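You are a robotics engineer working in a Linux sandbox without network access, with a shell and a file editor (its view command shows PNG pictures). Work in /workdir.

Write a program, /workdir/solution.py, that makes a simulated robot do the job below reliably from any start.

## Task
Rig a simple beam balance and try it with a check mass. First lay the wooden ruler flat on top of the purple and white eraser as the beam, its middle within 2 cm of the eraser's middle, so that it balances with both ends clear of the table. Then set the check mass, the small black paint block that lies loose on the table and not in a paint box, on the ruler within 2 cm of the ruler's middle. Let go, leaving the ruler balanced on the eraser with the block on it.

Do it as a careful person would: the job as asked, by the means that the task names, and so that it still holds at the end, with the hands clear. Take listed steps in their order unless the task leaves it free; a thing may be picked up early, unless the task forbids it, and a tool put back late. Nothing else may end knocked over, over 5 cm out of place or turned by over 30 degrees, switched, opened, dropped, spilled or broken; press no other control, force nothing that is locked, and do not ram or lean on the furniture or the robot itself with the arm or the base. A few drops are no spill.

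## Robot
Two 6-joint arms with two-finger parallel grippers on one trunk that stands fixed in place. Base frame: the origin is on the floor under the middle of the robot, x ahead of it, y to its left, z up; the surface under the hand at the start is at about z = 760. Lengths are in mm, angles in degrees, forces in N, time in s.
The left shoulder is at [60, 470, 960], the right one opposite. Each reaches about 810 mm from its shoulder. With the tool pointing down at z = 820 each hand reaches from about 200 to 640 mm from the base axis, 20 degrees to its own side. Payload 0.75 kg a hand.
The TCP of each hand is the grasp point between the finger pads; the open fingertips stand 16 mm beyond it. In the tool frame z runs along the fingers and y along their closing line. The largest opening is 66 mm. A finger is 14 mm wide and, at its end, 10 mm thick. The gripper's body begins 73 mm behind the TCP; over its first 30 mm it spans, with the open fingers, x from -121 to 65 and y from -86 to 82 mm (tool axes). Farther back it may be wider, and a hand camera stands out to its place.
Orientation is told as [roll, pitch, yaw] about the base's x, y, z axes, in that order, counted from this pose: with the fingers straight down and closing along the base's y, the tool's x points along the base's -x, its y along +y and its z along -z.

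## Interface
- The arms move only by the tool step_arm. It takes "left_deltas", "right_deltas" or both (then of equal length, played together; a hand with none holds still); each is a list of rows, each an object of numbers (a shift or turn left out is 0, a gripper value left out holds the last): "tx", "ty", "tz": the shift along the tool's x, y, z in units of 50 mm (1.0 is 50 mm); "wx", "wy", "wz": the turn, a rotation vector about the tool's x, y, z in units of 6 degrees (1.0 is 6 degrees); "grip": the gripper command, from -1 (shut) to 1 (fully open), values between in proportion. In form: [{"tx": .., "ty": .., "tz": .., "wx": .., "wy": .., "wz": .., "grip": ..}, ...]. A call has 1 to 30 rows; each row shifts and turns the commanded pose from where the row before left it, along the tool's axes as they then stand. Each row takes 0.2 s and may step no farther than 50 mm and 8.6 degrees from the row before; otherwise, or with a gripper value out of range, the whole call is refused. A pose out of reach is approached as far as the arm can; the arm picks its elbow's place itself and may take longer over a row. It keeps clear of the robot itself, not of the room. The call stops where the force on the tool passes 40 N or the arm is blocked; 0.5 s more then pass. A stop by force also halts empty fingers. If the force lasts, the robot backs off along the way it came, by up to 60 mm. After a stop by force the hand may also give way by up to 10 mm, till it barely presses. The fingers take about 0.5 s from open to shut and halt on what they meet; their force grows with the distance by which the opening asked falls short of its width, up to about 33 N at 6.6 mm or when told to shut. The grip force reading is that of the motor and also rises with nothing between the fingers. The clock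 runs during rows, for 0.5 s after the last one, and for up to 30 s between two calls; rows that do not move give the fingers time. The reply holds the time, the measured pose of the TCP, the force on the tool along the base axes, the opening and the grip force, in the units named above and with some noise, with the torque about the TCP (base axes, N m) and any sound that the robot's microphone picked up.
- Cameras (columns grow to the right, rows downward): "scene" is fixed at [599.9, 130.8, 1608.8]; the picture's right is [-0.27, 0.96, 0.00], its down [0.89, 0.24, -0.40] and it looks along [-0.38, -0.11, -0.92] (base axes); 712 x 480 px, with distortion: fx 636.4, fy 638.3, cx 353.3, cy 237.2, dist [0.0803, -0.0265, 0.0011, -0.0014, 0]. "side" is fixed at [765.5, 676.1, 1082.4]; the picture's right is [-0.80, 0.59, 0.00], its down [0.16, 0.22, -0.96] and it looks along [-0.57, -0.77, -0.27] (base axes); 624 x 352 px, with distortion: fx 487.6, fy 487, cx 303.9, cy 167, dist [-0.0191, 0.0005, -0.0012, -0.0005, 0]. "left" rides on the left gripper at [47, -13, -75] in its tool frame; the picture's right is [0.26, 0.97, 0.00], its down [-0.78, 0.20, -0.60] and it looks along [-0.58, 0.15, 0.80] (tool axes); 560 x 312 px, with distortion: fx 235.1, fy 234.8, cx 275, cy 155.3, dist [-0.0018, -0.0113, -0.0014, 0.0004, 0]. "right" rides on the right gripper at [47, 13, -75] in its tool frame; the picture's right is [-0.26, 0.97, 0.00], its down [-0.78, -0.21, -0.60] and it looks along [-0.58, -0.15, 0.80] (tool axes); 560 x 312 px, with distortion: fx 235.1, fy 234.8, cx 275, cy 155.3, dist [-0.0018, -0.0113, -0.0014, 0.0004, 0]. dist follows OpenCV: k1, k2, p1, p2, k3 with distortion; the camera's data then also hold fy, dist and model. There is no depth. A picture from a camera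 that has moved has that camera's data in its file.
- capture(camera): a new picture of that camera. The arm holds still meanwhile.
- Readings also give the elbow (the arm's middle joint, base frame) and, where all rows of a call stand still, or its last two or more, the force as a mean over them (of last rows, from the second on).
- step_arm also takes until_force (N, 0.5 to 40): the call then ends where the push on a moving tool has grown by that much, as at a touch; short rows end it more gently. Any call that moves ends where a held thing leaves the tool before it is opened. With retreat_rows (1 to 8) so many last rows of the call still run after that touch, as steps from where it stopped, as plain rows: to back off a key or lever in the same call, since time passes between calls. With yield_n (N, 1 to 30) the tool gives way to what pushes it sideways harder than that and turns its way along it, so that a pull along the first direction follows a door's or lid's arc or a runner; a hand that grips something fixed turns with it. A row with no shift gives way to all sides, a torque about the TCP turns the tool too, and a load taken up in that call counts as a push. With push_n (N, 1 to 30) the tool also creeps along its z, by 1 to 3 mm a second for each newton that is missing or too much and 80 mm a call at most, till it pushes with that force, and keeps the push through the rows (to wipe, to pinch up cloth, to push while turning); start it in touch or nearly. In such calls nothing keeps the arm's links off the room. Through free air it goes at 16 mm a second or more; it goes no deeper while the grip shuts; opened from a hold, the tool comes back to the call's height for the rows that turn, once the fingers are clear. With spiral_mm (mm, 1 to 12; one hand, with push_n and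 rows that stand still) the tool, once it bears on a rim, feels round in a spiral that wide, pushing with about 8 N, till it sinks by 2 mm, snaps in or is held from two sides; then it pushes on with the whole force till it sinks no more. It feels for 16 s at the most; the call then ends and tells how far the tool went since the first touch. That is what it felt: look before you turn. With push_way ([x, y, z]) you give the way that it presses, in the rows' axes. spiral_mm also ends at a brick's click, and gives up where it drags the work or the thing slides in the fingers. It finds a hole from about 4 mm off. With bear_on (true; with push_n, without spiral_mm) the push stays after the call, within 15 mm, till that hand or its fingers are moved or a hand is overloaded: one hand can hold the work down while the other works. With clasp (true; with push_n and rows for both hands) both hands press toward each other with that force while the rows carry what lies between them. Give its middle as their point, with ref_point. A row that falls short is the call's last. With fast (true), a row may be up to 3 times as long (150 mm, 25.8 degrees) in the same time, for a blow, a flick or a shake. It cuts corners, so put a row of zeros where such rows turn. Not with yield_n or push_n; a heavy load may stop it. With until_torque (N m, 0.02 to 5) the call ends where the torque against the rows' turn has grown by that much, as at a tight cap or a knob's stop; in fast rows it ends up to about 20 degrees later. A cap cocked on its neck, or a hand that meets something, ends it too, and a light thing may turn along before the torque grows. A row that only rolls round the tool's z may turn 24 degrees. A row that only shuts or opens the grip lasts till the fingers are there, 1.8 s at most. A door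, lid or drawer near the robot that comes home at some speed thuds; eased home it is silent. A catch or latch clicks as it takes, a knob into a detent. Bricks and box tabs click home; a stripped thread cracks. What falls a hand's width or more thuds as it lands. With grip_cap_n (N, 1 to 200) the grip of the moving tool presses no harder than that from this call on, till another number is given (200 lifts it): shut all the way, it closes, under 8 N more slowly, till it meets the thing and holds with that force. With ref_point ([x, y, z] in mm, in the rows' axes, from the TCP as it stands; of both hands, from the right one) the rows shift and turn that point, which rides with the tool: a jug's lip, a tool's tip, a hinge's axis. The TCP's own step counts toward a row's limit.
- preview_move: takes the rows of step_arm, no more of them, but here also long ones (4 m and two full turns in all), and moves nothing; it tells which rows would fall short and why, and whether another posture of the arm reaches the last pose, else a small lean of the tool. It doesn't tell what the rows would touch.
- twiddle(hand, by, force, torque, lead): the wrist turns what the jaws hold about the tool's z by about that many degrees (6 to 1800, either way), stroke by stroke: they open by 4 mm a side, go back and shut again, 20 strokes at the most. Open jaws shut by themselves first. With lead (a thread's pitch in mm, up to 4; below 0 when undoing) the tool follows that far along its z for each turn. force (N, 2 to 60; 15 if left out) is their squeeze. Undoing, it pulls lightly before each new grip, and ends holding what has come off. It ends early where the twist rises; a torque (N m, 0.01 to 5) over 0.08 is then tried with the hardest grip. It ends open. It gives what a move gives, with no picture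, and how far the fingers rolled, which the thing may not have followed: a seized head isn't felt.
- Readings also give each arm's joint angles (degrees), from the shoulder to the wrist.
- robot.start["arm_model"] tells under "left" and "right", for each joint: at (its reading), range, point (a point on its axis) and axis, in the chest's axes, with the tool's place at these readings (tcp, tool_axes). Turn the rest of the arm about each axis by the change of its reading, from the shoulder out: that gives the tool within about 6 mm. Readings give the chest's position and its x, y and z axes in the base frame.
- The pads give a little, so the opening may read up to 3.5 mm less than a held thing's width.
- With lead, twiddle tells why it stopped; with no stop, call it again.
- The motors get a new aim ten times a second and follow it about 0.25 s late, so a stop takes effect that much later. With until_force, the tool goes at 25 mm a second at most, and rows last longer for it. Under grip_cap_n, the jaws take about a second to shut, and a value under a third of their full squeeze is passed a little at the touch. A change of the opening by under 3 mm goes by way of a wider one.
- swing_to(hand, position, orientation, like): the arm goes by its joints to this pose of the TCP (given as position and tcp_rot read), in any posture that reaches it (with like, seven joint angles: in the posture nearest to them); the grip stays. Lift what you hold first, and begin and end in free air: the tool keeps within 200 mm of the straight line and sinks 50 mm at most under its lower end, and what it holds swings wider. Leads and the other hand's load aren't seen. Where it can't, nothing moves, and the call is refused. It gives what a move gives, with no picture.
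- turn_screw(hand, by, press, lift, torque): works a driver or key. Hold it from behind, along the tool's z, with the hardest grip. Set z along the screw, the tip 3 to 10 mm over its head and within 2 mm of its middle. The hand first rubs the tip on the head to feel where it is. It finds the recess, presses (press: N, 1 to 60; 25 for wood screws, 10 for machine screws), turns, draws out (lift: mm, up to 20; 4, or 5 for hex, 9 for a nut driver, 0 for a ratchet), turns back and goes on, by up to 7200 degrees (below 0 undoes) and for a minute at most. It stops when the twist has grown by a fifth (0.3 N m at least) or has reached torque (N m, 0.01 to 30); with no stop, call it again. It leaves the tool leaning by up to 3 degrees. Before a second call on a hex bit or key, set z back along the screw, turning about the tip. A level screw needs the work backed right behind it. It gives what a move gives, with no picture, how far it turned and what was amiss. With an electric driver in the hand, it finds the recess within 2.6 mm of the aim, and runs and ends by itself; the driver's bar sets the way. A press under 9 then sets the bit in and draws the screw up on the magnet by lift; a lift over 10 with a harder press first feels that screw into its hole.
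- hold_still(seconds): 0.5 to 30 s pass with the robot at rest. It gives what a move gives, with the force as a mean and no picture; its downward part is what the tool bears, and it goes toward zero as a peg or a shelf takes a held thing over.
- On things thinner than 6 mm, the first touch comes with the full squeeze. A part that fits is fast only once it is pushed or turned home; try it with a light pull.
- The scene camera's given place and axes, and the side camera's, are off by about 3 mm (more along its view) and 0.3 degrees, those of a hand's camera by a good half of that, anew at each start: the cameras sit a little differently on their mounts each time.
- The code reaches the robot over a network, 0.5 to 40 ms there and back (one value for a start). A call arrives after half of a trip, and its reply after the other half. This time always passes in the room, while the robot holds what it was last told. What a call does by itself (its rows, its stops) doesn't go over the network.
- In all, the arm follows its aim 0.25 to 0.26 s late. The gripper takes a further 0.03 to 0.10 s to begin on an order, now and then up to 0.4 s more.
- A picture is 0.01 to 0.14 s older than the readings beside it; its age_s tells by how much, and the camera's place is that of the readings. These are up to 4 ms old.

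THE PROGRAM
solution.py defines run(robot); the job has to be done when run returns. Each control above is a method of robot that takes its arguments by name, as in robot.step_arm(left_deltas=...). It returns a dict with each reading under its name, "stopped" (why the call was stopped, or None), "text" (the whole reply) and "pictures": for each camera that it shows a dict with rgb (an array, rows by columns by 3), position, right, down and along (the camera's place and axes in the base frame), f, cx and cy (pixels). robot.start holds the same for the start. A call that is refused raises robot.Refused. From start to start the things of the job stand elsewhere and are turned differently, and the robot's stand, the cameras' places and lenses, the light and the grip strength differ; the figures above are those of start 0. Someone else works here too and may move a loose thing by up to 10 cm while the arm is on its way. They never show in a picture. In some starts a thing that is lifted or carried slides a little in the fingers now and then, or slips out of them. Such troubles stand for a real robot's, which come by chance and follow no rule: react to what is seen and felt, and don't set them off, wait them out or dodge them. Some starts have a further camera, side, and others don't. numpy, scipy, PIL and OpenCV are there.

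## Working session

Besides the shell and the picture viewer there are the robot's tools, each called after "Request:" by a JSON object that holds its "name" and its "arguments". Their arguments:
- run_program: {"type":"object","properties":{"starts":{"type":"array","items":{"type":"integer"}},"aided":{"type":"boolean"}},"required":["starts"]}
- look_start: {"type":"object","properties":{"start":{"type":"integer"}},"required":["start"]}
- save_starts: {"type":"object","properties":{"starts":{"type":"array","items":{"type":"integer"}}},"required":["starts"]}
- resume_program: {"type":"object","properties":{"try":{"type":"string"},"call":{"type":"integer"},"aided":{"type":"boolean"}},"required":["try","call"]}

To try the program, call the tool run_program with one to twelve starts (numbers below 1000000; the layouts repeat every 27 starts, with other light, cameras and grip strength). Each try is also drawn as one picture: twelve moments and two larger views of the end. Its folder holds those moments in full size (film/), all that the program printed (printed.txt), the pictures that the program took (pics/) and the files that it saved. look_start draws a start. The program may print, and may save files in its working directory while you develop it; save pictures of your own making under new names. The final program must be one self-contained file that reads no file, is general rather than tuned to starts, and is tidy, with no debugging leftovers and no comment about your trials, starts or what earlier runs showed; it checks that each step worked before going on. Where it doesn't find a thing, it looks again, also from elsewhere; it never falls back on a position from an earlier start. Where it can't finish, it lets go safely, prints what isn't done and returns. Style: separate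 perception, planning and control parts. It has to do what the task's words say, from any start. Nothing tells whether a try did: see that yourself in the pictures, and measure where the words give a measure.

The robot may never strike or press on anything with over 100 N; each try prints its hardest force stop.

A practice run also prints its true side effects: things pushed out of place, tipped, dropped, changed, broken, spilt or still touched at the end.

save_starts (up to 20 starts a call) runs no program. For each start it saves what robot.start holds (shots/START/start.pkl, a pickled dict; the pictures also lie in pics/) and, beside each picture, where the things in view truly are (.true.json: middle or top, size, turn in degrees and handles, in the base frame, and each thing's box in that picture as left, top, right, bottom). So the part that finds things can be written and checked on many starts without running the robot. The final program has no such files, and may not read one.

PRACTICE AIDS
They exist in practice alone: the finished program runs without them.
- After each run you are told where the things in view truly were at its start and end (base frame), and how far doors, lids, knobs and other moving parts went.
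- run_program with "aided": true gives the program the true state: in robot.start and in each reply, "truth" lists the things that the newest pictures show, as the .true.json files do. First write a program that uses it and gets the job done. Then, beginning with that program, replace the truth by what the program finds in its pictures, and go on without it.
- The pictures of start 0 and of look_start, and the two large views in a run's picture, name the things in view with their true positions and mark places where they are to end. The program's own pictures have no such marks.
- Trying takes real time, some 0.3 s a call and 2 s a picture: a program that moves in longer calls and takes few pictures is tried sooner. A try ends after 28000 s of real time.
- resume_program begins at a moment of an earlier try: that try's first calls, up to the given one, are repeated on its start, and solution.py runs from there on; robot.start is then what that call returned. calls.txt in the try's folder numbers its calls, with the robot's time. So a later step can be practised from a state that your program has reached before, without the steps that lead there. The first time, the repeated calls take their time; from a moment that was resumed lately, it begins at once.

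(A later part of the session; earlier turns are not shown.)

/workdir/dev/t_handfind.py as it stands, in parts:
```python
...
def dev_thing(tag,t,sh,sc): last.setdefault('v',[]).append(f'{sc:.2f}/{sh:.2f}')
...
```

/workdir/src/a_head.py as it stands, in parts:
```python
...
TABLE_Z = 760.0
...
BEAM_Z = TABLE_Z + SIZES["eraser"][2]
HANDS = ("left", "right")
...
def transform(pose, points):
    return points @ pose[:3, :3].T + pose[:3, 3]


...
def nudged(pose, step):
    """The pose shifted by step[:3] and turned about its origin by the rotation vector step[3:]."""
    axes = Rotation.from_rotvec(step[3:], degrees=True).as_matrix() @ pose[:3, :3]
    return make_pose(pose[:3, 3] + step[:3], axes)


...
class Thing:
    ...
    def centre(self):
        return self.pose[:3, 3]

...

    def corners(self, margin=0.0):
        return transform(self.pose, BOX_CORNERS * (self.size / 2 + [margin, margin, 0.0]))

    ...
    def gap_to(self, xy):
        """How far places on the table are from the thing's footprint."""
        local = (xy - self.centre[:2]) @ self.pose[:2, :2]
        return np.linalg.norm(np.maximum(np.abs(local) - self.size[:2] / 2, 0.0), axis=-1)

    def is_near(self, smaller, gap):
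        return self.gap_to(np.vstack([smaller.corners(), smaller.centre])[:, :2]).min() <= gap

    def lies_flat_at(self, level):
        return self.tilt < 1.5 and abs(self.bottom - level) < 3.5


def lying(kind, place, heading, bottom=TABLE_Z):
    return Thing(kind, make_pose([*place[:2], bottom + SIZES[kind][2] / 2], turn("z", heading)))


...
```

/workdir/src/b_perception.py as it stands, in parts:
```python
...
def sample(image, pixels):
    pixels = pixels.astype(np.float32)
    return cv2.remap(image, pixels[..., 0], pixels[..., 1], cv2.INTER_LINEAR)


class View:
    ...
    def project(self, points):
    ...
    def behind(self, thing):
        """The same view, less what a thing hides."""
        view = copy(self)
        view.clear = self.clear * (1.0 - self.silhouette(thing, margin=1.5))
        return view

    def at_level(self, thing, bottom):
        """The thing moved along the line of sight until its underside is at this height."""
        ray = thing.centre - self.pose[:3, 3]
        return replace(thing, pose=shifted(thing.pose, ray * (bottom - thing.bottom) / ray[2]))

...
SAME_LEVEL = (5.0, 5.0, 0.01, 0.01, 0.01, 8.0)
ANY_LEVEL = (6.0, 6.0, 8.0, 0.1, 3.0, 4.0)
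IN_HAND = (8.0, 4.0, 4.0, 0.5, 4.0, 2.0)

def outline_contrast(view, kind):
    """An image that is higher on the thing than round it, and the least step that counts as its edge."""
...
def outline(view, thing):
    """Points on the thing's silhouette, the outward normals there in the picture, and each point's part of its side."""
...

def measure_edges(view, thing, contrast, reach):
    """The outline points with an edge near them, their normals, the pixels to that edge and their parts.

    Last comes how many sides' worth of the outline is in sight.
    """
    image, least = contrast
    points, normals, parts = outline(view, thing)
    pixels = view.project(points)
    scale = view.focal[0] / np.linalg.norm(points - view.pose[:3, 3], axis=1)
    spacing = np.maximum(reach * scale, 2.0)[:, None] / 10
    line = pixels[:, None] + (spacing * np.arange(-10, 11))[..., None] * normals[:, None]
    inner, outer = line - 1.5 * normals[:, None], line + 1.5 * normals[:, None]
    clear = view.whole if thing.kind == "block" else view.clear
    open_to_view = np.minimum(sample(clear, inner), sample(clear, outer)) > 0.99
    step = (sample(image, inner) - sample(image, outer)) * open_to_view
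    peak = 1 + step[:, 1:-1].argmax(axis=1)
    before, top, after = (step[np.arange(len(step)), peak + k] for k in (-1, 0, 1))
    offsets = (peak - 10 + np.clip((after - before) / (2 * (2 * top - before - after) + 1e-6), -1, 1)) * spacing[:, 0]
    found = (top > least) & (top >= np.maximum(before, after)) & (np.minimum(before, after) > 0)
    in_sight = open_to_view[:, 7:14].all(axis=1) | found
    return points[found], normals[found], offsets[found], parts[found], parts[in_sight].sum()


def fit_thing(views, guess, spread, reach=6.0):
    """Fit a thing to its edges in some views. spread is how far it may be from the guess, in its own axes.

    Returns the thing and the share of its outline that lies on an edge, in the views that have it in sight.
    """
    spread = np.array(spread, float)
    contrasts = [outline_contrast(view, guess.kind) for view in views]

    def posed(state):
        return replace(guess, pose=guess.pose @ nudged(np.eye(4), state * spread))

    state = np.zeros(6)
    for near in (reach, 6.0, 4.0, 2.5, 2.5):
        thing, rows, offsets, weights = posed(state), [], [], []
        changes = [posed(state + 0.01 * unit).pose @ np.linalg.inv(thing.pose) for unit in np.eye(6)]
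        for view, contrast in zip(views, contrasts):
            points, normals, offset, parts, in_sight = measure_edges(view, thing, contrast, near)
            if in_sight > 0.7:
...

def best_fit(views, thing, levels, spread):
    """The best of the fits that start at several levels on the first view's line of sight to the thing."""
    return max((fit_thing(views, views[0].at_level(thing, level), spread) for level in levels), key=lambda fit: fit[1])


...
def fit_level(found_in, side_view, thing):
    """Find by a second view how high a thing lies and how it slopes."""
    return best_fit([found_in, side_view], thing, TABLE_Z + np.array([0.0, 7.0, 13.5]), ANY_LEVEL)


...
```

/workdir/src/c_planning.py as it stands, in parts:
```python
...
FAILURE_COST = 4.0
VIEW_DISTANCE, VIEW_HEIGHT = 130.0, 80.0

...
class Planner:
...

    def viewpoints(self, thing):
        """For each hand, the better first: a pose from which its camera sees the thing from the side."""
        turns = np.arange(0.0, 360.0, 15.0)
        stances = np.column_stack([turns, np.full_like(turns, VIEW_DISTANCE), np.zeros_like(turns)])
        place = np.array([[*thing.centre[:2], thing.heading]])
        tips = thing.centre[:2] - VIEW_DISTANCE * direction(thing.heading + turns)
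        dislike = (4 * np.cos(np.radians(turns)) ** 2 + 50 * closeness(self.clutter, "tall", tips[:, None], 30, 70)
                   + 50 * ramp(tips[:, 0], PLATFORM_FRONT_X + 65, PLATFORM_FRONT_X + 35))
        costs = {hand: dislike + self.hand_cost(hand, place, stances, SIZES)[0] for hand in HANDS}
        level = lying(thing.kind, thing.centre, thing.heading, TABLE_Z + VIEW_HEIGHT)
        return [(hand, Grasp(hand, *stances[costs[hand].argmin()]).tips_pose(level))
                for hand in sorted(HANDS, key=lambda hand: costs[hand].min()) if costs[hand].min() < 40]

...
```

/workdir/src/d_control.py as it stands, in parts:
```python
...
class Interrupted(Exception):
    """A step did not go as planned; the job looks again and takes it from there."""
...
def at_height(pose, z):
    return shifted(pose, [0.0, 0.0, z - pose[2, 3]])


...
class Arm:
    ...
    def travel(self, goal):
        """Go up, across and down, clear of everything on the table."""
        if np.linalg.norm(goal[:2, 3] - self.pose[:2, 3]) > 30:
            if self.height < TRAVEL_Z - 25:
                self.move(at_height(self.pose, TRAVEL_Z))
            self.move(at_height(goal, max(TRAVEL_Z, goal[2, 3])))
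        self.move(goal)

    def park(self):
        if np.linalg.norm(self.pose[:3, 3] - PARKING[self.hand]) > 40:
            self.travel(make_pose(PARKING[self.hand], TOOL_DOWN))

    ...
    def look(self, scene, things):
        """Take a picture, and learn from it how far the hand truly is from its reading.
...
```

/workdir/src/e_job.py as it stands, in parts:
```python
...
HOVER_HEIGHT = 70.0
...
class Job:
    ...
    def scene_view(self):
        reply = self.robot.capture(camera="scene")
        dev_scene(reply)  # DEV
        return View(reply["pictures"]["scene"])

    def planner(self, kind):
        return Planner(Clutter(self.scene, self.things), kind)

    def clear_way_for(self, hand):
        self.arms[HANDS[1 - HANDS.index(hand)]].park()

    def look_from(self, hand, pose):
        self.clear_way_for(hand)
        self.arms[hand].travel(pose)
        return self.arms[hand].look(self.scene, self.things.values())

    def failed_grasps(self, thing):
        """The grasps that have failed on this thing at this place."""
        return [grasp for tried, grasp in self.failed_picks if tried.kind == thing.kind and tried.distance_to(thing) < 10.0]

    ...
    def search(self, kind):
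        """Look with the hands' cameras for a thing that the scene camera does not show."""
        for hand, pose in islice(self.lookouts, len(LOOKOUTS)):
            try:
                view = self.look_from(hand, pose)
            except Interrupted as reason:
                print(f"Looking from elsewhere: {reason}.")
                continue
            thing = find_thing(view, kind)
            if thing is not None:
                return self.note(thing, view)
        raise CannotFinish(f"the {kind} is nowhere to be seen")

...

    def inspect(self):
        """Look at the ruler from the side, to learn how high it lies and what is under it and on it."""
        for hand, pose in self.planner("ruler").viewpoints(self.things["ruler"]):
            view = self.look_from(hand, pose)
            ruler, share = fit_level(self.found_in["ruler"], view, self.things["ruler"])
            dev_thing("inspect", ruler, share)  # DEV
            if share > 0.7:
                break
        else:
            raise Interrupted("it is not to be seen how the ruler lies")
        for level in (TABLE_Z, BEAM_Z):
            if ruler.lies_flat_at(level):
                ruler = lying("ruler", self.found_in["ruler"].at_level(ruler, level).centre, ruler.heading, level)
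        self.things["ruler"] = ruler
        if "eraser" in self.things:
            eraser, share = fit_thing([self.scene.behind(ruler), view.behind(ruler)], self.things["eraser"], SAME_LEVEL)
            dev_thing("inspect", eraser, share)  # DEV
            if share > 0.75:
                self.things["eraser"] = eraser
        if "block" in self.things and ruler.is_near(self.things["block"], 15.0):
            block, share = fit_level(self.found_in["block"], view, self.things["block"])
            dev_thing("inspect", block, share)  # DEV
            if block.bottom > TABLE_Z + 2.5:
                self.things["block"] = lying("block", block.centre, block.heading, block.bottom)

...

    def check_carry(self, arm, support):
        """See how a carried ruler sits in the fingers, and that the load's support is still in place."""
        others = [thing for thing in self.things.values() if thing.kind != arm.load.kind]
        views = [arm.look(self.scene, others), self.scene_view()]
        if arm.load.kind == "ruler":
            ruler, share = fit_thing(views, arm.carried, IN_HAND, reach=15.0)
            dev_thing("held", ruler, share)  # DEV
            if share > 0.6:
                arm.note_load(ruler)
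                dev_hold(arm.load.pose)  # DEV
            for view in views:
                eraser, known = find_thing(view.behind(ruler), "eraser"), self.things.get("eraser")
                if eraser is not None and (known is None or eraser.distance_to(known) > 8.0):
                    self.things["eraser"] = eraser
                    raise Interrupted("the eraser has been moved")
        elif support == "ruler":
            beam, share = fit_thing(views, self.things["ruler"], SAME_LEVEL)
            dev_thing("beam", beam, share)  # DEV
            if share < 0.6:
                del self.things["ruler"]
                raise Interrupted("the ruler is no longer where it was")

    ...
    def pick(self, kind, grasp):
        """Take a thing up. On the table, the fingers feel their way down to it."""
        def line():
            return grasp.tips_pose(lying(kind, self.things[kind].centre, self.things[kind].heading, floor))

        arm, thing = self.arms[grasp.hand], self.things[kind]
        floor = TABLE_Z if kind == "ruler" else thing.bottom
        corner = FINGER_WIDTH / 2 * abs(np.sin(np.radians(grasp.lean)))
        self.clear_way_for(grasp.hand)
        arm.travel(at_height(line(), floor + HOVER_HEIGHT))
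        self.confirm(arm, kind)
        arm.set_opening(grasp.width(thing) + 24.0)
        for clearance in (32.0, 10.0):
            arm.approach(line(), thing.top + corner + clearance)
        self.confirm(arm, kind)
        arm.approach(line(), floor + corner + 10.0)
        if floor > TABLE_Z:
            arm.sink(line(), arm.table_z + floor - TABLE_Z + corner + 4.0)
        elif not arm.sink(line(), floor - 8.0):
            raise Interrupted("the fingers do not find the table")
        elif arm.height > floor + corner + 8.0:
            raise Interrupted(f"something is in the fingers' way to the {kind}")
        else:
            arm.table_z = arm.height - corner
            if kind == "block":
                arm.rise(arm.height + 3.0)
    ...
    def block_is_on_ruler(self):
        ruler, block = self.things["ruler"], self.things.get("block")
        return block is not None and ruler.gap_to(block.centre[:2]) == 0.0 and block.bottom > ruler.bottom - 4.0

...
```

View /workdir/v/log.png

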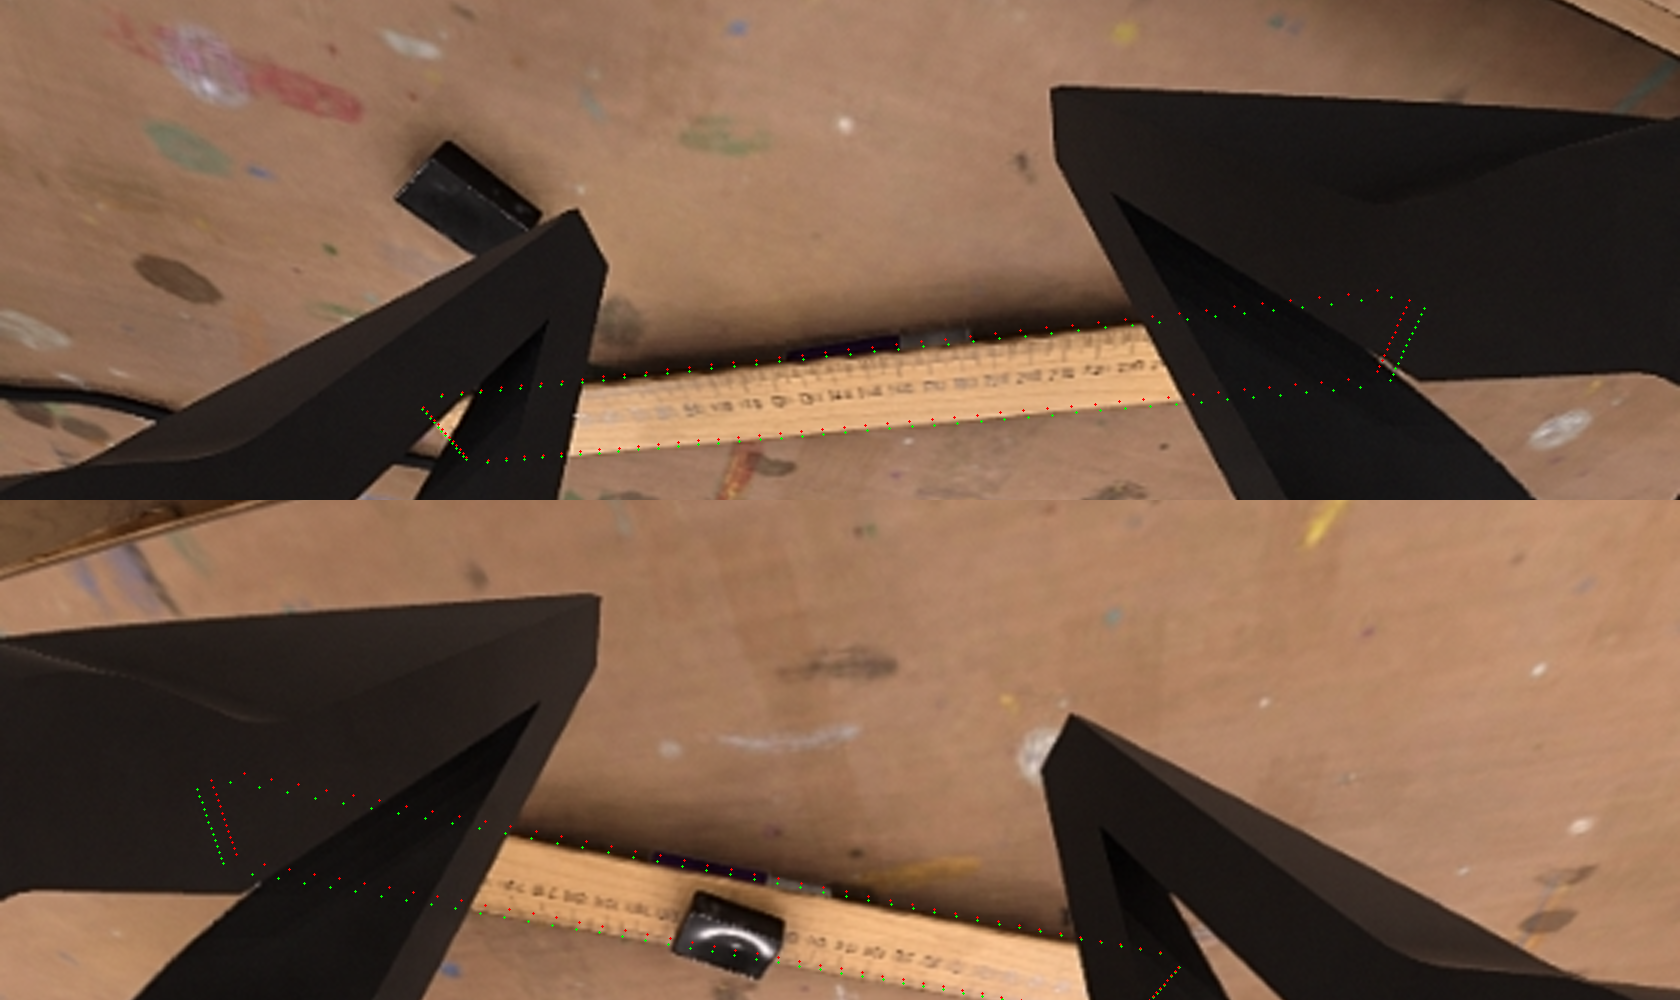

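```bash
cd /workdir && grep -v '^   \. ' runs/008_start13/dev.txt | grep -v "SCENE\|FIND [eb]" | cut -c1-130 | awk '/TRUE ruler/{last=$0; next} {if(last!=""){print last; last=""} print}' | sed -n '30,95p'
```

```text
  LOOK 15 left True 0.99 0.03 0.0 err [ 6.2  3.7  1.2 -1.5  1.5  2.9] at [381.9 106.1 834.7]
   CONFIRM ruler [372.1 107.2 761.5] hd 17.8 tilt 0.0 1.0
  LOOK 17 left True 0.95 0.06 0.0 err [ 6.7  4.3  1.2 -1.4  1.4  3.2] at [381.2 110.7 773.9]
   CONFIRM ruler [371.7 107.0 761.5] hd 17.8 tilt 0.0 1.0
  LOOK 19 left True 0.97 0.06 0.0 err [ 6.7  4.4  1.1 -1.4  1.3  3.3] at [381.1 108.3 760.7]
   CONFIRM ruler [371.5 106.9 761.5] hd 17.8 tilt 0.0 1.0
      TRUE ruler [364.0, 103.0, 762.0] -162.0 0
   HOLD [11.4  0.0 -0.7] [-179.4   -0.3 -179.5]
      TRUE ruler [318.0, -36.0, 773.0] -125.0 2
Looking again: the left hand has lost its load.
      TRUE ruler [318.0, -36.0, 773.0] -124.0 0
   FIND ruler [326.8 -31.2 773.5] hd 55.5 tilt 0.0 1.0 0.71
      TRUE ruler [317.0, -36.0, 773.0] -124.0 3
  LOOK 22 left True 0.92 0.02 2.0 err [ 6.0  5.5  0.7 -1.0  1.6  3.0] at [246.4  65.0 844.2]
      TRUE ruler [317.0, -36.0, 774.0] -124.0 4
   INSPECT ruler [329.0 -28.3 771.7] hd 55.3 tilt 2.3 0.82
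   INSPECT eraser [321.2 -31.3 766.0] hd 116.2 tilt 0.0 0.99
PLAN ruler right turn/offset/lean 0.0 30.0 0.0 -> table [ 456.2 -150.0  761.5] 75
      TRUE ruler [317.0, -36.0, 773.0] -123.0 3
  LOOK 23 right True 0.92 0.02 2.0 err [ 1.9  9.7  1.2  1.6 -1.1 -0.4] at [315.7 -39.9 836.5]
      TRUE ruler [317.0, -36.0, 773.0] -123.0 0
   CONFIRM ruler [323.0 -34.9 772.0] hd 57.2 tilt 2.3 0.72
      TRUE ruler [317.0, -36.0, 773.0] -122.0 2
  LOOK 25 right True 0.86 0.05 0.0 err [ 2.0  9.6  0.2  1.7 -1.1 -0.3] at [307.4 -60.1 784.7]
      TRUE ruler [316.0, -36.0, 773.0] -122.0 1
   CONFIRM ruler [322.5 -35.1 772.0] hd 57.8 tilt 2.3 0.61
      TRUE ruler [316.0, -36.0, 773.0] -122.0 2
  LOOK 27 right True 0.85 0.1 0.0 err [ 2.1  9.6 -0.1  1.7 -1.1 -0.2] at [307.4 -60.7 759.8]
      TRUE ruler [316.0, -36.0, 773.0] -122.0 3
   CONFIRM ruler [321.7 -35.7 772.1] hd 58.5 tilt 2.3 0.47
Looking again: the ruler is not where it was seen.
      TRUE ruler [315.0, -35.0, 773.0] -120.0 2
   FIND ruler [324.2 -29.6 773.5] hd 59.3 tilt 0.0 0.91 0.77
      TRUE ruler [315.0, -35.0, 774.0] -120.0 3
  LOOK 30 left True 0.92 0.02 0.0 err [ 6.0  5.9  1.0 -1.1  1.6  3.0] at [266.5  80.7 845.3]
      TRUE ruler [315.0, -35.0, 773.0] -120.0 3
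   INSPECT ruler [326.0 -27.3 771.7] hd 59.2 tilt 1.7 0.79
   INSPECT eraser [319.7 -32.0 766.0] hd 114.0 tilt 0.0 0.97
PLAN ruler right turn/offset/lean 0.0 -30.0 0.0 -> table [ 454.7 -150.0  761.5] 75
      TRUE ruler [313.0, -35.0, 774.0] -118.0 3
  LOOK 31 right True 0.91 0.02 2.0 err [ 2.0 10.1  0.9  1.6 -1.1 -0.4] at [343.8   1.1 835.0]
      TRUE ruler [313.0, -35.0, 774.0] -118.0 4
   CONFIRM ruler [323.1 -27.5 771.7] hd 61.8 tilt 1.7 0.48
Looking again: the ruler is not where it was seen.
      TRUE ruler [313.0, -35.0, 774.0] -117.0 4
   FIND ruler [319.8 -32.7 773.5] hd 63.1 tilt 0.0 0.99 0.75
      TRUE ruler [312.0, -35.0, 773.0] -116.0 0
  LOOK 34 left True 0.98 0.04 2.0 err [ 5.1  3.4  1.6 -1.8  1.4  2.2] at [399.6 157.6 948.6]
  LOOK 35 right True 1.0 0.02 2.0 err [ 5.2  9.4  1.6  1.0 -1.7 -0.5] at [ 401.8 -159.5  952.6]
  LOOK 36 left True 0.88 0.04 2.0 err [ 3.4  3.7  0.9 -1.3  1.7  2.3] at [287.5 119.5 949.1]
   FIND ruler [326.5 -30.8 761.5] hd 64.5 tilt 0.0 0.98 0.37
  LOOK 37 left True 0.97 0.02 2.0 err [ 6.0  5.7  0.7 -1.0  1.6  3.0] at [255.6  77.4 840.5]
   INSPECT ruler [320.6 -31.0 771.7] hd 64.4 tilt 0.5 0.96
   INSPECT eraser [319.9 -32.0 766.0] hd 113.2 tilt 0.0 0.96
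PLAN block right turn/offset/lean 270.0 0.0 0.0 -> ruler [320.1 -30.1 780.0] 74
  LOOK 38 right True 0.96 0.01 2.0 err [ 3.4  8.2  0.7  1.3 -1.4 -0.3] at [ 328.4 -173.8  832.3]
   CONFIRM block [ 325.5 -177.5  765.0] hd 137.3 tilt 0.0 0.9
  LOOK 39 right True 0.96 0.03 0.0 err [ 3.2  8.3 -0.0  1.4 -1.4 -0.3] at [ 325.6 -177.4  780.7]
   CONFIRM block [ 325.4 -177.5  765.0] hd 137.2 tilt 0.0 1.0
  LOOK 40 right True 0.96 0.07 0.0 err [ 3.1  7.8 -0.3  1.3 -1.3 -0.3] at [ 326.3 -178.1  763.5]
   CONFIRM block [ 325.4 -177.5  765.0] hd 137.0 tilt 0.0 0.89
      TRUE block [320.0, -181.0, 765.0] -133.0 0
   HOLD [ 0.6  0.0 -0.9] [-179.8   -0.2   89.9]
      TRUE block [320.0, -181.0, 768.0] -133.0 0
      TRUE block [320.0, -181.0, 773.0] -133.0 0
      TRUE block [318.0, -183.0, 802.0] -133.0 0
```

View /workdir/runs/008_start13/film.png

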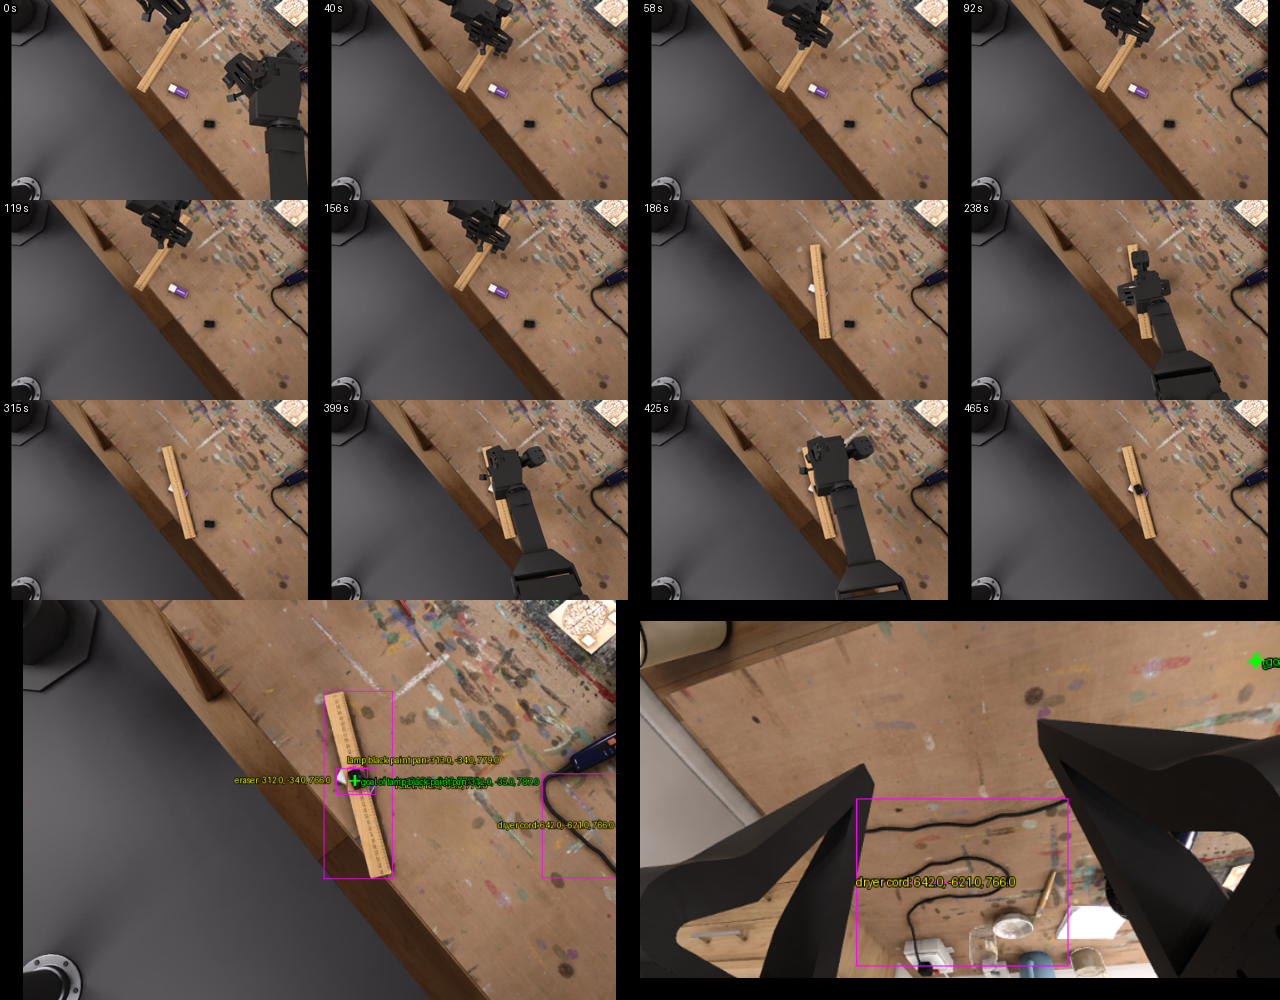

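```bash
cd /workdir && awk '/LOOK 23 left/{f=1} f{print} /released \[ 1.9/{exit}' runs/008_start21/dev.txt | cut -c1-140 | sed 's/ T \[[^]]*\]//'; grep -h "released" runs/008_start{12,13,20,31}/dev.txt | tr '\n' ' '
```

```text
  LOOK 23 left True 0.97 0.06 0.0 err [ 3.8  5.6 -2.9  2.8 -1.8 -5.9] at [347.3 -14.1 780.8]
   CONFIRM block [347.9 -16.0 765.0] hd 149.9 tilt 0.0 0.87
   . l 212.1 n 2 [350.1 -19.1 774.9] [ -0.4  -5.6 -30.1] F [1.5, -0.3, 4.8] gap 44.9 0.1  
   . l 213.0 n 2 [349.6 -18.0 773.9] [ -0.3  -5.4 -30.1] F [0.1, -1.1, 3.8] gap 44.9 0.0  
   . l 213.9 n 2 [347.4 -15.1 770.2] [  0.1  -4.8 -30.1] F [0.7, -0.6, 1.1] gap 44.9 0.1  
   . l 214.8 n 2 [347.3 -14.9 769.9] [  0.2  -4.8 -30.1] F [-3.1, 6.6, 2.9] gap 44.9 0.0  
   . l 215.7 n 2 [347.6 -15.4 768.8] [ -0.0  -5.1 -30.1] F [1.5, -2.1, 5.6] gap 44.9 0.0  
   . l 216.7 n 2 [347.3 -15.3 767.5] [ -0.0  -5.0 -30.1] F [-3.7, 7.4, 5.2] gap 44.9 0.1  
   . l 217.6 n 2 [346.7 -14.6 763.5] [  0.2  -4.7 -30.1] F [-7.4, 13.2, 5.0] gap 44.9 0.1  
   . l 218.5 n 2 [347.8 -15.8 761.5] [  0.1  -4.9 -30.1] F [-10.6, 19.4, 4.6] gap 44.9 0.1  
   . l 219.4 n 2 [348.3 -16.8 759.1] [ -0.0  -5.1 -30.1] F [-9.3, 17.0, 3.5] gap 44.9 0.0  
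   . l 220.3 n 2 [349.2 -18.3 759.1] [ -0.3  -5.5 -30.1] F [-2.3, 3.8, 4.8] gap 44.9 0.0  
   . l 221.2 n 2 [348.9 -18.5 758.8] [ -0.3  -5.5 -30.0] F [2.2, -3.3, 5.1] gap 44.7 0.1  
   . l 222.2 n 2 [348.9 -18.2 758.8] [ -0.3  -5.6 -30.2] F [4.9, -10.1, 6.5] gap 44.3 0.0  
   . l 223.1 n 2 [348.8 -18.0 758.8] [ -0.3  -5.5 -30.4] F [6.1, -11.0, 5.1] gap 44.4 0.1  
   . l 224.0 n 2 [348.6 -16.9 758.7] [  0.0  -5.2 -30.6] F [4.7, -8.7, 5.4] gap 44.3 0.0  
   . l 224.9 n 2 [348.6 -16.7 758.7] [ -0.1  -5.2 -30.3] F [9.2, -16.4, 7.2] gap 44.5 0.0  
   . l 225.8 n 2 [348.7 -16.7 758.7] [ -0.2  -5.2 -30.2] F [12.2, -22.0, 9.9] gap 44.5 0.0  
   . l 226.8 n 2 [347.2 -14.3 758.5] [  0.2  -4.5 -28.9] F [10.2, -17.7, 0.9] gap 45.4 0.8  
   . l 227.7 n 2 [347.0 -14.3 758.5] [  0.1  -4.6 -29.4] F [5.8, -10.8, 5.1] gap 45.3 1.1  
   . l 228.6 n 2 [346.7 -14.4 758.5] [  0.1  -4.7 -30.1] F [8.2, -15.0, 7.8] gap 45.5 1.4  
   . l 229.5 n 2 [346.6 -14.4 758.6] [  0.0  -4.6 -30.6] F [-0.6, -1.4, 5.6] gap 45.5 1.3  
   . l 230.4 n 2 [349.5 -16.9 759.2] [ -0.2  -5.7 -30.5] F [-4.1, 6.9, 2.1] gap 45.0 0.1  
   . l 231.4 n 2 [348.7 -18.2 760.9] [ -0.5  -5.4 -30.3] F [-10.9, 17.8, 0.8] gap 45.0 0.0  
  LOOK 24 left True 0.91 0.1 0.0 err [ 3.1  5.5 -3.5  2.8 -1.8 -5.9] at [348.0 -18.2 760.3]
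   CONFIRM block [347.9 -16.3 765.0] hd 151.1 tilt 0.0 0.67
   . l 233.6 n 6 [348.4 -18.6 760.8] [ -0.5  -5.4 -30.3] F [-3.2, 5.2, 1.4] gap 20.2 22.8  
      TRUE block [348.0, -22.0, 765.0] 60.0 0
   HOLD [ 1.2  0.0 -4.3] [179.4   5.4  -1.5]
   . l 234.5 n 2 [348.6 -19.1 760.8] [ -0.7  -5.5 -30.2] F [7.5, -13.0, 0.4] gap 20.2 22.7  
   . l 235.4 n 2 [347.5 -17.0 761.7] [ -0.3  -4.9 -30.3] F [-6.9, 10.7, -3.6] gap 20.2 22.7  
      TRUE block [347.0, -20.0, 766.0] 60.0 0
   . l 236.4 n 2 [347.7 -17.2 762.1] [ -0.3  -5.0 -30.3] F [-4.3, 8.4, -4.7] gap 20.2 22.9  
      TRUE block [348.0, -20.0, 766.0] 60.0 0
   . l 237.3 n 2 [348.4 -17.3 762.4] [ -0.2  -5.1 -30.3] F [-2.8, 4.2, -6.6] gap 20.2 22.7  
      TRUE block [348.0, -20.0, 767.0] 60.0 0
   . l 238.2 n 2 [349.9 -18.4 764.6] [ -0.3  -5.5 -30.3] F [10.9, -18.9, -6.7] gap 20.2 23.3  
      TRUE block [350.0, -21.0, 768.0] 60.0 0
   . l 239.1 n 2 [350.1 -19.5 768.5] [ -0.5  -5.9 -30.3] F [12.8, -20.6, -7.5] gap 20.2 22.9  
      TRUE block [350.0, -22.0, 773.0] 60.0 1
   . l 240.7 n 5 [346.3 -16.4 794.5] [ -0.4  -4.8 -30.1] F [-0.8, 0.7, -8.8] gap 20.2 22.7  
      TRUE block [346.0, -19.0, 799.0] 60.0 0
   . l 247.2 n 32 [444.4 159.7 803.4] [-0.8 -4.3 51.6] F [7.8, -7.1, -8.0] gap 20.1 22.7  
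      TRUE block [443.0, 156.0, 802.0] 141.0 2
   . l 248.1 n 32 [444.8 160.2 803.6] [-0.8 -4.3 51.7] F [7.7, -7.3, -7.8] gap 20.1 22.7  
      TRUE block [444.0, 157.0, 802.0] 141.0 2
  LOOK 25 left True 0.86 0.04 2.0 err [ 3.0  6.3 -3.0  3.1 -0.3 -6.2] at [444.8 161.0 804.1]
  SCENE 26
      TRUE block [444.0, 157.0, 802.0] 142.0 2
   BEAM ruler [443.6 165.1 773.5] hd 63.7 tilt 0.0 1.0
   . l 250.5 n 2 [445.5 168.6 794.7] [-0.2 -5.2 52.8] F [16.9, -14.6, -5.9] gap 20.1 22.5  
      TRUE block [445.0, 164.0, 793.0] 143.0 0
   . l 251.5 n 2 [444.5 167.9 792.0] [-0.7 -5.2 52.6] F [13.9, -9.8, -4.7] gap 20.1 22.6  
      TRUE block [444.0, 163.0, 790.0] 143.0 1
   . l 252.4 n 2 [445.0 167.3 792.0] [-0.9 -5.1 52.5] F [6.0, -4.7, -2.5] gap 20.1 22.5  
      TRUE block [445.0, 163.0, 790.0] 143.0 1
   . l 253.3 n 2 [445.7 167.5 792.2] [-1.0 -5.6 52.1] F [7.2, -4.2, -0.1] gap 20.1 23.2  
      TRUE block [445.0, 163.0, 790.0] 142.0 1
   . l 254.2 n 2 [445.0 166.2 793.6] [-0.8 -5.3 52.2] F [-12.4, 10.7, -0.4] gap 20.1 22.7  
      TRUE block [445.0, 162.0, 792.0] 142.0 1
   . l 255.1 n 2 [446.1 165.1 793.8] [-1.2 -5.2 52.2] F [1.6, -2.5, 4.2] gap 20.1 22.8  
      TRUE block [446.0, 161.0, 792.0] 142.0 1
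  LOOK 27 left True 0.95 0.04 0.0 err [ 3.3  6.0 -2.5  3.2 -0.3 -6.2] at [446.4 164.8 794.3]
  SCENE 28
   BEAM ruler [443.6 165.0 773.5] hd 63.8 tilt 0.0 1.0
   . l 256.4 n 2 [445.4 165.8 789.1] [-0.7 -5.4 52.1] F [2.1, -2.9, 5.5] gap 20.1 22.7  
      TRUE block [445.0, 162.0, 787.0] 142.0 1
   . l 257.3 n 2 [445.7 167.8 784.0] [-0.7 -5.3 52.2] F [1.9, -2.8, 5.7] gap 20.1 22.7  
      TRUE block [445.0, 164.0, 782.0] 142.0 1
   . l 258.2 n 2 [445.0 168.6 780.9] [-0.4 -5.4 52.5] F [-8.6, 7.8, 4.2] gap 20.2 22.6  
      TRUE block [444.0, 164.0, 779.0] 142.0 0
   . l 259.2 n 2 [445.1 168.5 780.5] [-0.3 -5.4 52.6] F [-7.6, 6.0, 9.0] gap 20.2 23.4  
      TRUE block [444.0, 164.0, 779.0] 143.0 0
   . l 260.1 n 2 [445.3 168.2 780.5] [-0.4 -5.4 52.5] F [-12.6, 12.7, 10.1] gap 20.2 23.4  
   . l 261.0 n 2 [445.9 167.1 780.5] [-0.6 -5.6 52.3] F [-7.4, 9.4, 11.6] gap 20.2 23.1  
      TRUE block [445.0, 163.0, 779.0] 142.0 0
   . l 261.9 n 2 [446.8 165.5 780.4] [-1.1 -5.5 52.2] F [-0.6, 1.8, 14.4] gap 20.2 23.1  
      TRUE block [446.0, 161.0, 779.0] 142.0 0
   . l 262.9 n 2 [446.7 165.3 780.5] [-1.1 -5.6 52.2] F [2.7, -2.3, 3.2] gap 20.2 23.0  
   released [ 1.9 -2.0  4.6]
   released [-1.1 -0.1  1.0]    released [ 0.1 -0.4  0.9]    released [-0.1 -1.0  0.4]    released [0.8 1.4 1.4]    released [-1.0 -0.7  0.7]    released [0.8 2.4 1.8]    released [ 1.2 -0.1  1.1]    released [ 0.2 -0.3 -1.0]    released [-1.0 -0.1  0.9] 
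```

```bash
cd /workdir && python3 - <<'EOF'
def sub(path, old, new):
    s=open(path).read(); assert s.count(old)==1,(path,old,s.count(old)); open(path,'w').write(s.replace(old,new))
def between(path, start, end, new):
    s=open(path).read(); a=s.index(start); b=s.index(end,a) if end else len(s); open(path,'w').write(s[:a]+new+s[b:])
A='src/a_head.py'; B='src/b_perception.py'; C='src/c_planning.py'; D='src/d_control.py'; E='src/e_job.py'
between(B,'def measure_edges(','def best_fit(','''def measure_edges(view, thing, contrast, reach):
    """For the outline points in sight: the points, normals and parts, and the pixels to the nearby edge (or nan)."""
    image, least = contrast
    points, normals, parts = outline(view, thing)
    pixels = view.project(points)
    scale = view.focal[0] / np.linalg.norm(points - view.pose[:3, 3], axis=1)
    spacing = np.maximum(reach * scale, 2.0)[:, None] / 10
    line = pixels[:, None] + (spacing * np.arange(-10, 11))[..., None] * normals[:, None]
    inner, outer = line - 1.5 * normals[:, None], line + 1.5 * normals[:, None]
    clear = view.whole if thing.kind == "block" else view.clear
    open_to_view = np.minimum(sample(clear, inner), sample(clear, outer)) > 0.99
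    step = (sample(image, inner) - sample(image, outer)) * open_to_view
    peak = 1 + step[:, 1:-1].argmax(axis=1)
    before, top, after = (step[np.arange(len(step)), peak + k] for k in (-1, 0, 1))
    offsets = (peak - 10 + np.clip((after - before) / (2 * (2 * top - before - after) + 1e-6), -1, 1)) * spacing[:, 0]
    found = (top > least) & (top >= np.maximum(before, after)) & (np.minimum(before, after) > 0)
    in_sight = open_to_view[:, 7:14].all(axis=1) | found
    return points[in_sight], normals[in_sight], parts[in_sight], np.where(found, offsets, np.nan)[in_sight]


def fit_thing(views, guess, spread, reach=6.0):
    """Fit a thing to its edges in some views. spread is how far it may be from the guess, in its own axes.

    Returns the thing and the share of its outline in sight that lies on an edge, each side counting alike.
    """
    spread = np.array(spread, float)
    contrasts = [outline_contrast(view, guess.kind) for view in views]

    def posed(state):
        return replace(guess, pose=guess.pose @ nudged(np.eye(4), state * spread))

    state = np.zeros(6)
    for near in (reach, 6.0, 4.0, 2.5, 2.5):
        thing, measured = posed(state), []
        changes = [posed(state + 0.01 * unit).pose @ np.linalg.inv(thing.pose) for unit in np.eye(6)]
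        for view, contrast in zip(views, contrasts):
            points, normals, parts, offsets = measure_edges(view, thing, contrast, near)
            motion = np.array([view.project(transform(change, points)) - view.project(points) for change in changes])
            measured.append(((motion * normals).sum(axis=2).T / 0.01, parts, offsets))
        rows, parts, offsets = map(np.concatenate, zip(*measured))
        found = np.isfinite(offsets)
        rows, offsets, step = rows[found], offsets[found], np.zeros(6)
        for tolerance in (8.0, 4.0, 2.0, 1.0, 1.0):
            weighted = rows.T / (1 + ((offsets - rows @ step) / tolerance) ** 2)
            step = np.linalg.solve(weighted @ rows + np.eye(6), weighted @ offsets - state)
        state = state + step
    return posed(state), (np.abs(offsets - rows @ step) < 2.0) @ parts[found] / max(parts.sum(), 0.7)


''')
sub(C,'VIEW_DISTANCE, VIEW_HEIGHT = 130.0, 80.0','VIEW_DISTANCE, VIEW_HEIGHT, VIEW_LEAN = 65.0, 125.0, 17.0')
between(C,'    def viewpoints(','        costs = {hand','''    def viewpoints(self, thing):
        """For each hand, the better first: a pose from which its camera sees all of the thing, from the side."""
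        turns = np.arange(0.0, 360.0, 15.0)
        stances = np.array([[angle, VIEW_DISTANCE, VIEW_LEAN] for angle in turns])
        place = np.array([[*thing.centre[:2], thing.heading]])
        dislike = 8 * np.cos(np.radians(turns)) ** 2
''')
between(E,'    def inspect(','    def check_carry(','''    def watch_ruler(self):
        """Look at the ruler from the side, several times in case it rocks. Returns it at its steepest, and a view."""
        for hand, pose in self.planner("ruler").viewpoints(self.things["ruler"]):
            self.bring(hand, pose)
            views = [self.arms[hand].look(self.scene, self.things.values()) for _ in range(3)]
            fits = [fit_level(self.found_in["ruler"], view, self.things["ruler"]) for view in views]
            [dev_thing("inspect", *fit) for fit in fits]  # DEV
            sightings = [ruler for ruler, share in fits if share > 0.6]
            if sightings:
                return max(sightings, key=lambda ruler: ruler.tilt), views[-1]
        raise Interrupted("it is not to be seen how the ruler lies")

    def inspect(self):
        """Learn how high the ruler lies, and what is under it and on it."""
        ruler, view = self.watch_ruler()
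        for level in (TABLE_Z, BEAM_Z):
            if ruler.lies_flat_at(level):
                ruler = lying("ruler", self.found_in["ruler"].at_level(ruler, level).centre, ruler.heading, level)
        self.things["ruler"] = ruler
        if "eraser" in self.things:
            eraser, share = fit_thing([self.scene.behind(ruler), view.behind(ruler)], self.things["eraser"], SAME_LEVEL)
            dev_thing("inspect", eraser, share)  # DEV
            if share > 0.75:
                self.things["eraser"] = eraser
        if "block" in self.things and ruler.is_near(self.things["block"], 15.0):
            block, share = fit_level(self.found_in["block"], view, self.things["block"])
            dev_thing("inspect", block, share)  # DEV
            levels = [TABLE_Z] + [thing.top_at(block.centre) for thing in self.things.values()
                                  if thing.kind != "block" and thing.gap_to(block.centre[:2]) < 2.0]
            level = min(levels, key=lambda z: abs(z - block.bottom))
            self.things["block"] = lying("block", self.found_in["block"].at_level(block, level).centre, block.heading, level)

    def confirm(self, arm, kind, least_share=0.6):
        """Measure a thing afresh from close by. It must still be about where it was."""
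        views = [arm.look(self.scene, self.things.values())]
        if kind == "ruler":
            views.append(self.scene_view())
        may_rock = kind == "ruler" and not self.things[kind].lies_flat_at(TABLE_Z)
        thing, share = fit_thing(views, self.things[kind], ROCKING if may_rock else SAME_LEVEL, 15.0 if may_rock else 6.0)
        dev_thing("confirm", thing, share)  # DEV
        if share < least_share:
            raise Interrupted(f"the {kind} is not where it was seen")
        self.things[kind] = thing
        return thing

''')
sub(B,'IN_HAND = (','ROCKING = (5.0, 5.0, 1.0, 0.1, 4.0, 4.0)\nIN_HAND = (')
between(E,'    def look_from(','    def failed_grasps(','''    def bring(self, hand, pose):
        """Bring a hand to a pose, with the other one out of its way."""
        self.arms[HANDS[1 - HANDS.index(hand)]].park()
        self.arms[hand].travel(pose)

''')
between(E,'    def clear_way_for(','    def bring(','')
sub(E,'''                view = self.look_from(hand, pose)
            except''','''                self.bring(hand, pose)
                view = self.arms[hand].look(self.scene, self.things.values())
            except''')
sub(E,'''        self.clear_way_for(grasp.hand)
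        arm.travel(at_height(line(), floor + HOVER_HEIGHT))
''','''        self.bring(grasp.hand, at_height(line(), floor + HOVER_HEIGHT))
''')
sub(E,'arm.table_z + floor - TABLE_Z + corner + 4.0','arm.table_z + floor - TABLE_Z + corner + 6.0')
sub(E,'block.bottom > ruler.bottom - 4.0','block.bottom > TABLE_Z + 2.0')
sub(A,'''    def corners(self''','''    def top_at(self, place):
        return self.top - (place[:2] - self.centre[:2]) @ self.pose[:2, 2] / self.pose[2, 2]

    def corners(self''')
EOF
python3 dev/t_insp.py 008_start21 008_start13 008_start20; python3 dev/t_insp.py 008_start6 | head -3; cat dev/t_plan.py
```

```text
008_start21 12 true z 773.0 tilt 0.0 | z 771.7 slope -0.3 sh 1.00 | z 771.7 slope -0.3 sh 1.00 | z 771.7 slope -0.3 sh 1.00 
008_start21 21 true z 773.0 tilt 0.0 | z 758.3 slope 6.1 sh 0.86 | z 771.8 slope -0.4 sh 1.00 | z 771.8 slope -0.4 sh 1.00 
008_start21 30 true z 773.0 tilt 0.0 | z 757.7 slope 4.5 sh 0.86 | z 771.7 slope -0.3 sh 0.99 | z 771.7 slope -0.3 sh 0.99 
008_start21 35 true z 773.0 tilt 0.0 | z 772.1 slope -0.3 sh 0.99 | z 772.2 slope -0.3 sh 0.99 | z 772.2 slope -0.3 sh 0.99 
008_start13 22 true z 774.0 tilt 4.0 | z 771.7 slope -2.3 sh 0.77 | z 771.7 slope -2.2 sh 0.77 | z 771.7 slope -2.2 sh 0.77 
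008_start13 30 true z 773.0 tilt 3.0 | z 771.7 slope -1.7 sh 0.77 | z 771.7 slope -1.7 sh 0.77 | z 771.7 slope -1.7 sh 0.77 
008_start13 37 true z 773.0 tilt 0.0 | z 771.4 slope -0.6 sh 0.98 | z 771.5 slope -0.7 sh 0.98 | z 771.5 slope -0.7 sh 0.98 
008_start13 47 true z 773.0 tilt 0.0 | z 764.3 slope -6.9 sh 0.62 | z 772.6 slope 0.0 sh 0.56 | z 772.3 slope -0.0 sh 0.56 
008_start20 12 true z 773.0 tilt 0.0 | z 772.7 slope 0.1 sh 0.99 | z 772.7 slope 0.1 sh 0.99 | z 772.7 slope 0.1 sh 0.99 
008_start20 21 true z 773.0 tilt 0.0 | z 772.7 slope 0.1 sh 0.99 | z 772.7 slope 0.1 sh 0.99 | z 772.7 slope 0.1 sh 0.99 
008_start20 30 true z 773.0 tilt 0.0 | z 772.7 slope 0.1 sh 1.00 | z 772.7 slope 0.1 sh 1.00 | z 772.7 slope 0.1 sh 1.00 
008_start6 12 true z 773.0 tilt 0.0 | z 772.3 slope 0.2 sh 1.00 | z 772.3 slope 0.2 sh 1.00 | z 772.3 slope 0.2 sh 1.00 
008_start6 35 true z 773.0 tilt 0.0 | z 772.6 slope 0.2 sh 1.00 | z 772.6 slope 0.2 sh 1.00 | z 772.6 slope 0.2 sh 1.00 
008_start6 44 true z 773.0 tilt 0.0 | z 772.4 slope 0.1 sh 1.00 | z 772.5 slope 0.1 sh 1.00 | z 772.5 slope 0.1 sh 1.00 
exec(open('/workdir/dev/load.py').read())
tiles=[]
for i in map(int,sys.argv[1:]):
    s=pickle.load(open(f'shots/{i}/start.pkl','rb')); v=View(s['pictures']['scene'])
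    T=true_things(json.load(open(f'shots/{i}/pics/000_scene.true.json'))['things']); t0=time.time()
    c0=Clutter(v,T)
    for k in('tall','low'): c0.maps[k][WORK_AREA.xy[...,0]<560]=100   # arms are not parked in these pictures
    c0.maps['doubtful'][WORK_AREA.xy[...,0]<560]=100
    for k,sup in(('ruler','eraser'),('block','ruler')):
        for n in range(3):
            P=Planner(c0,k); tr=P.plan(T[k],T[sup])
            if tr is None: print(i,k,'NO PLAN'); break
            g=tr.grasp
            print(i,k,g.hand,f'hd {wrap(T[k].heading+g.turn):.0f}->{wrap(tr.target.heading+g.turn):.0f} turn {g.turn:.0f} off {g.offset:.0f} lean {g.lean:.0f}',tr.support,tr.target.centre,f'cross {wrap(2*(tr.target.heading-T[sup].heading))/2:.0f} cost {P.cost:.1f}',round(time.time()-t0,1))
            T[k]=tr.target
            if tr.support!='table': break
```

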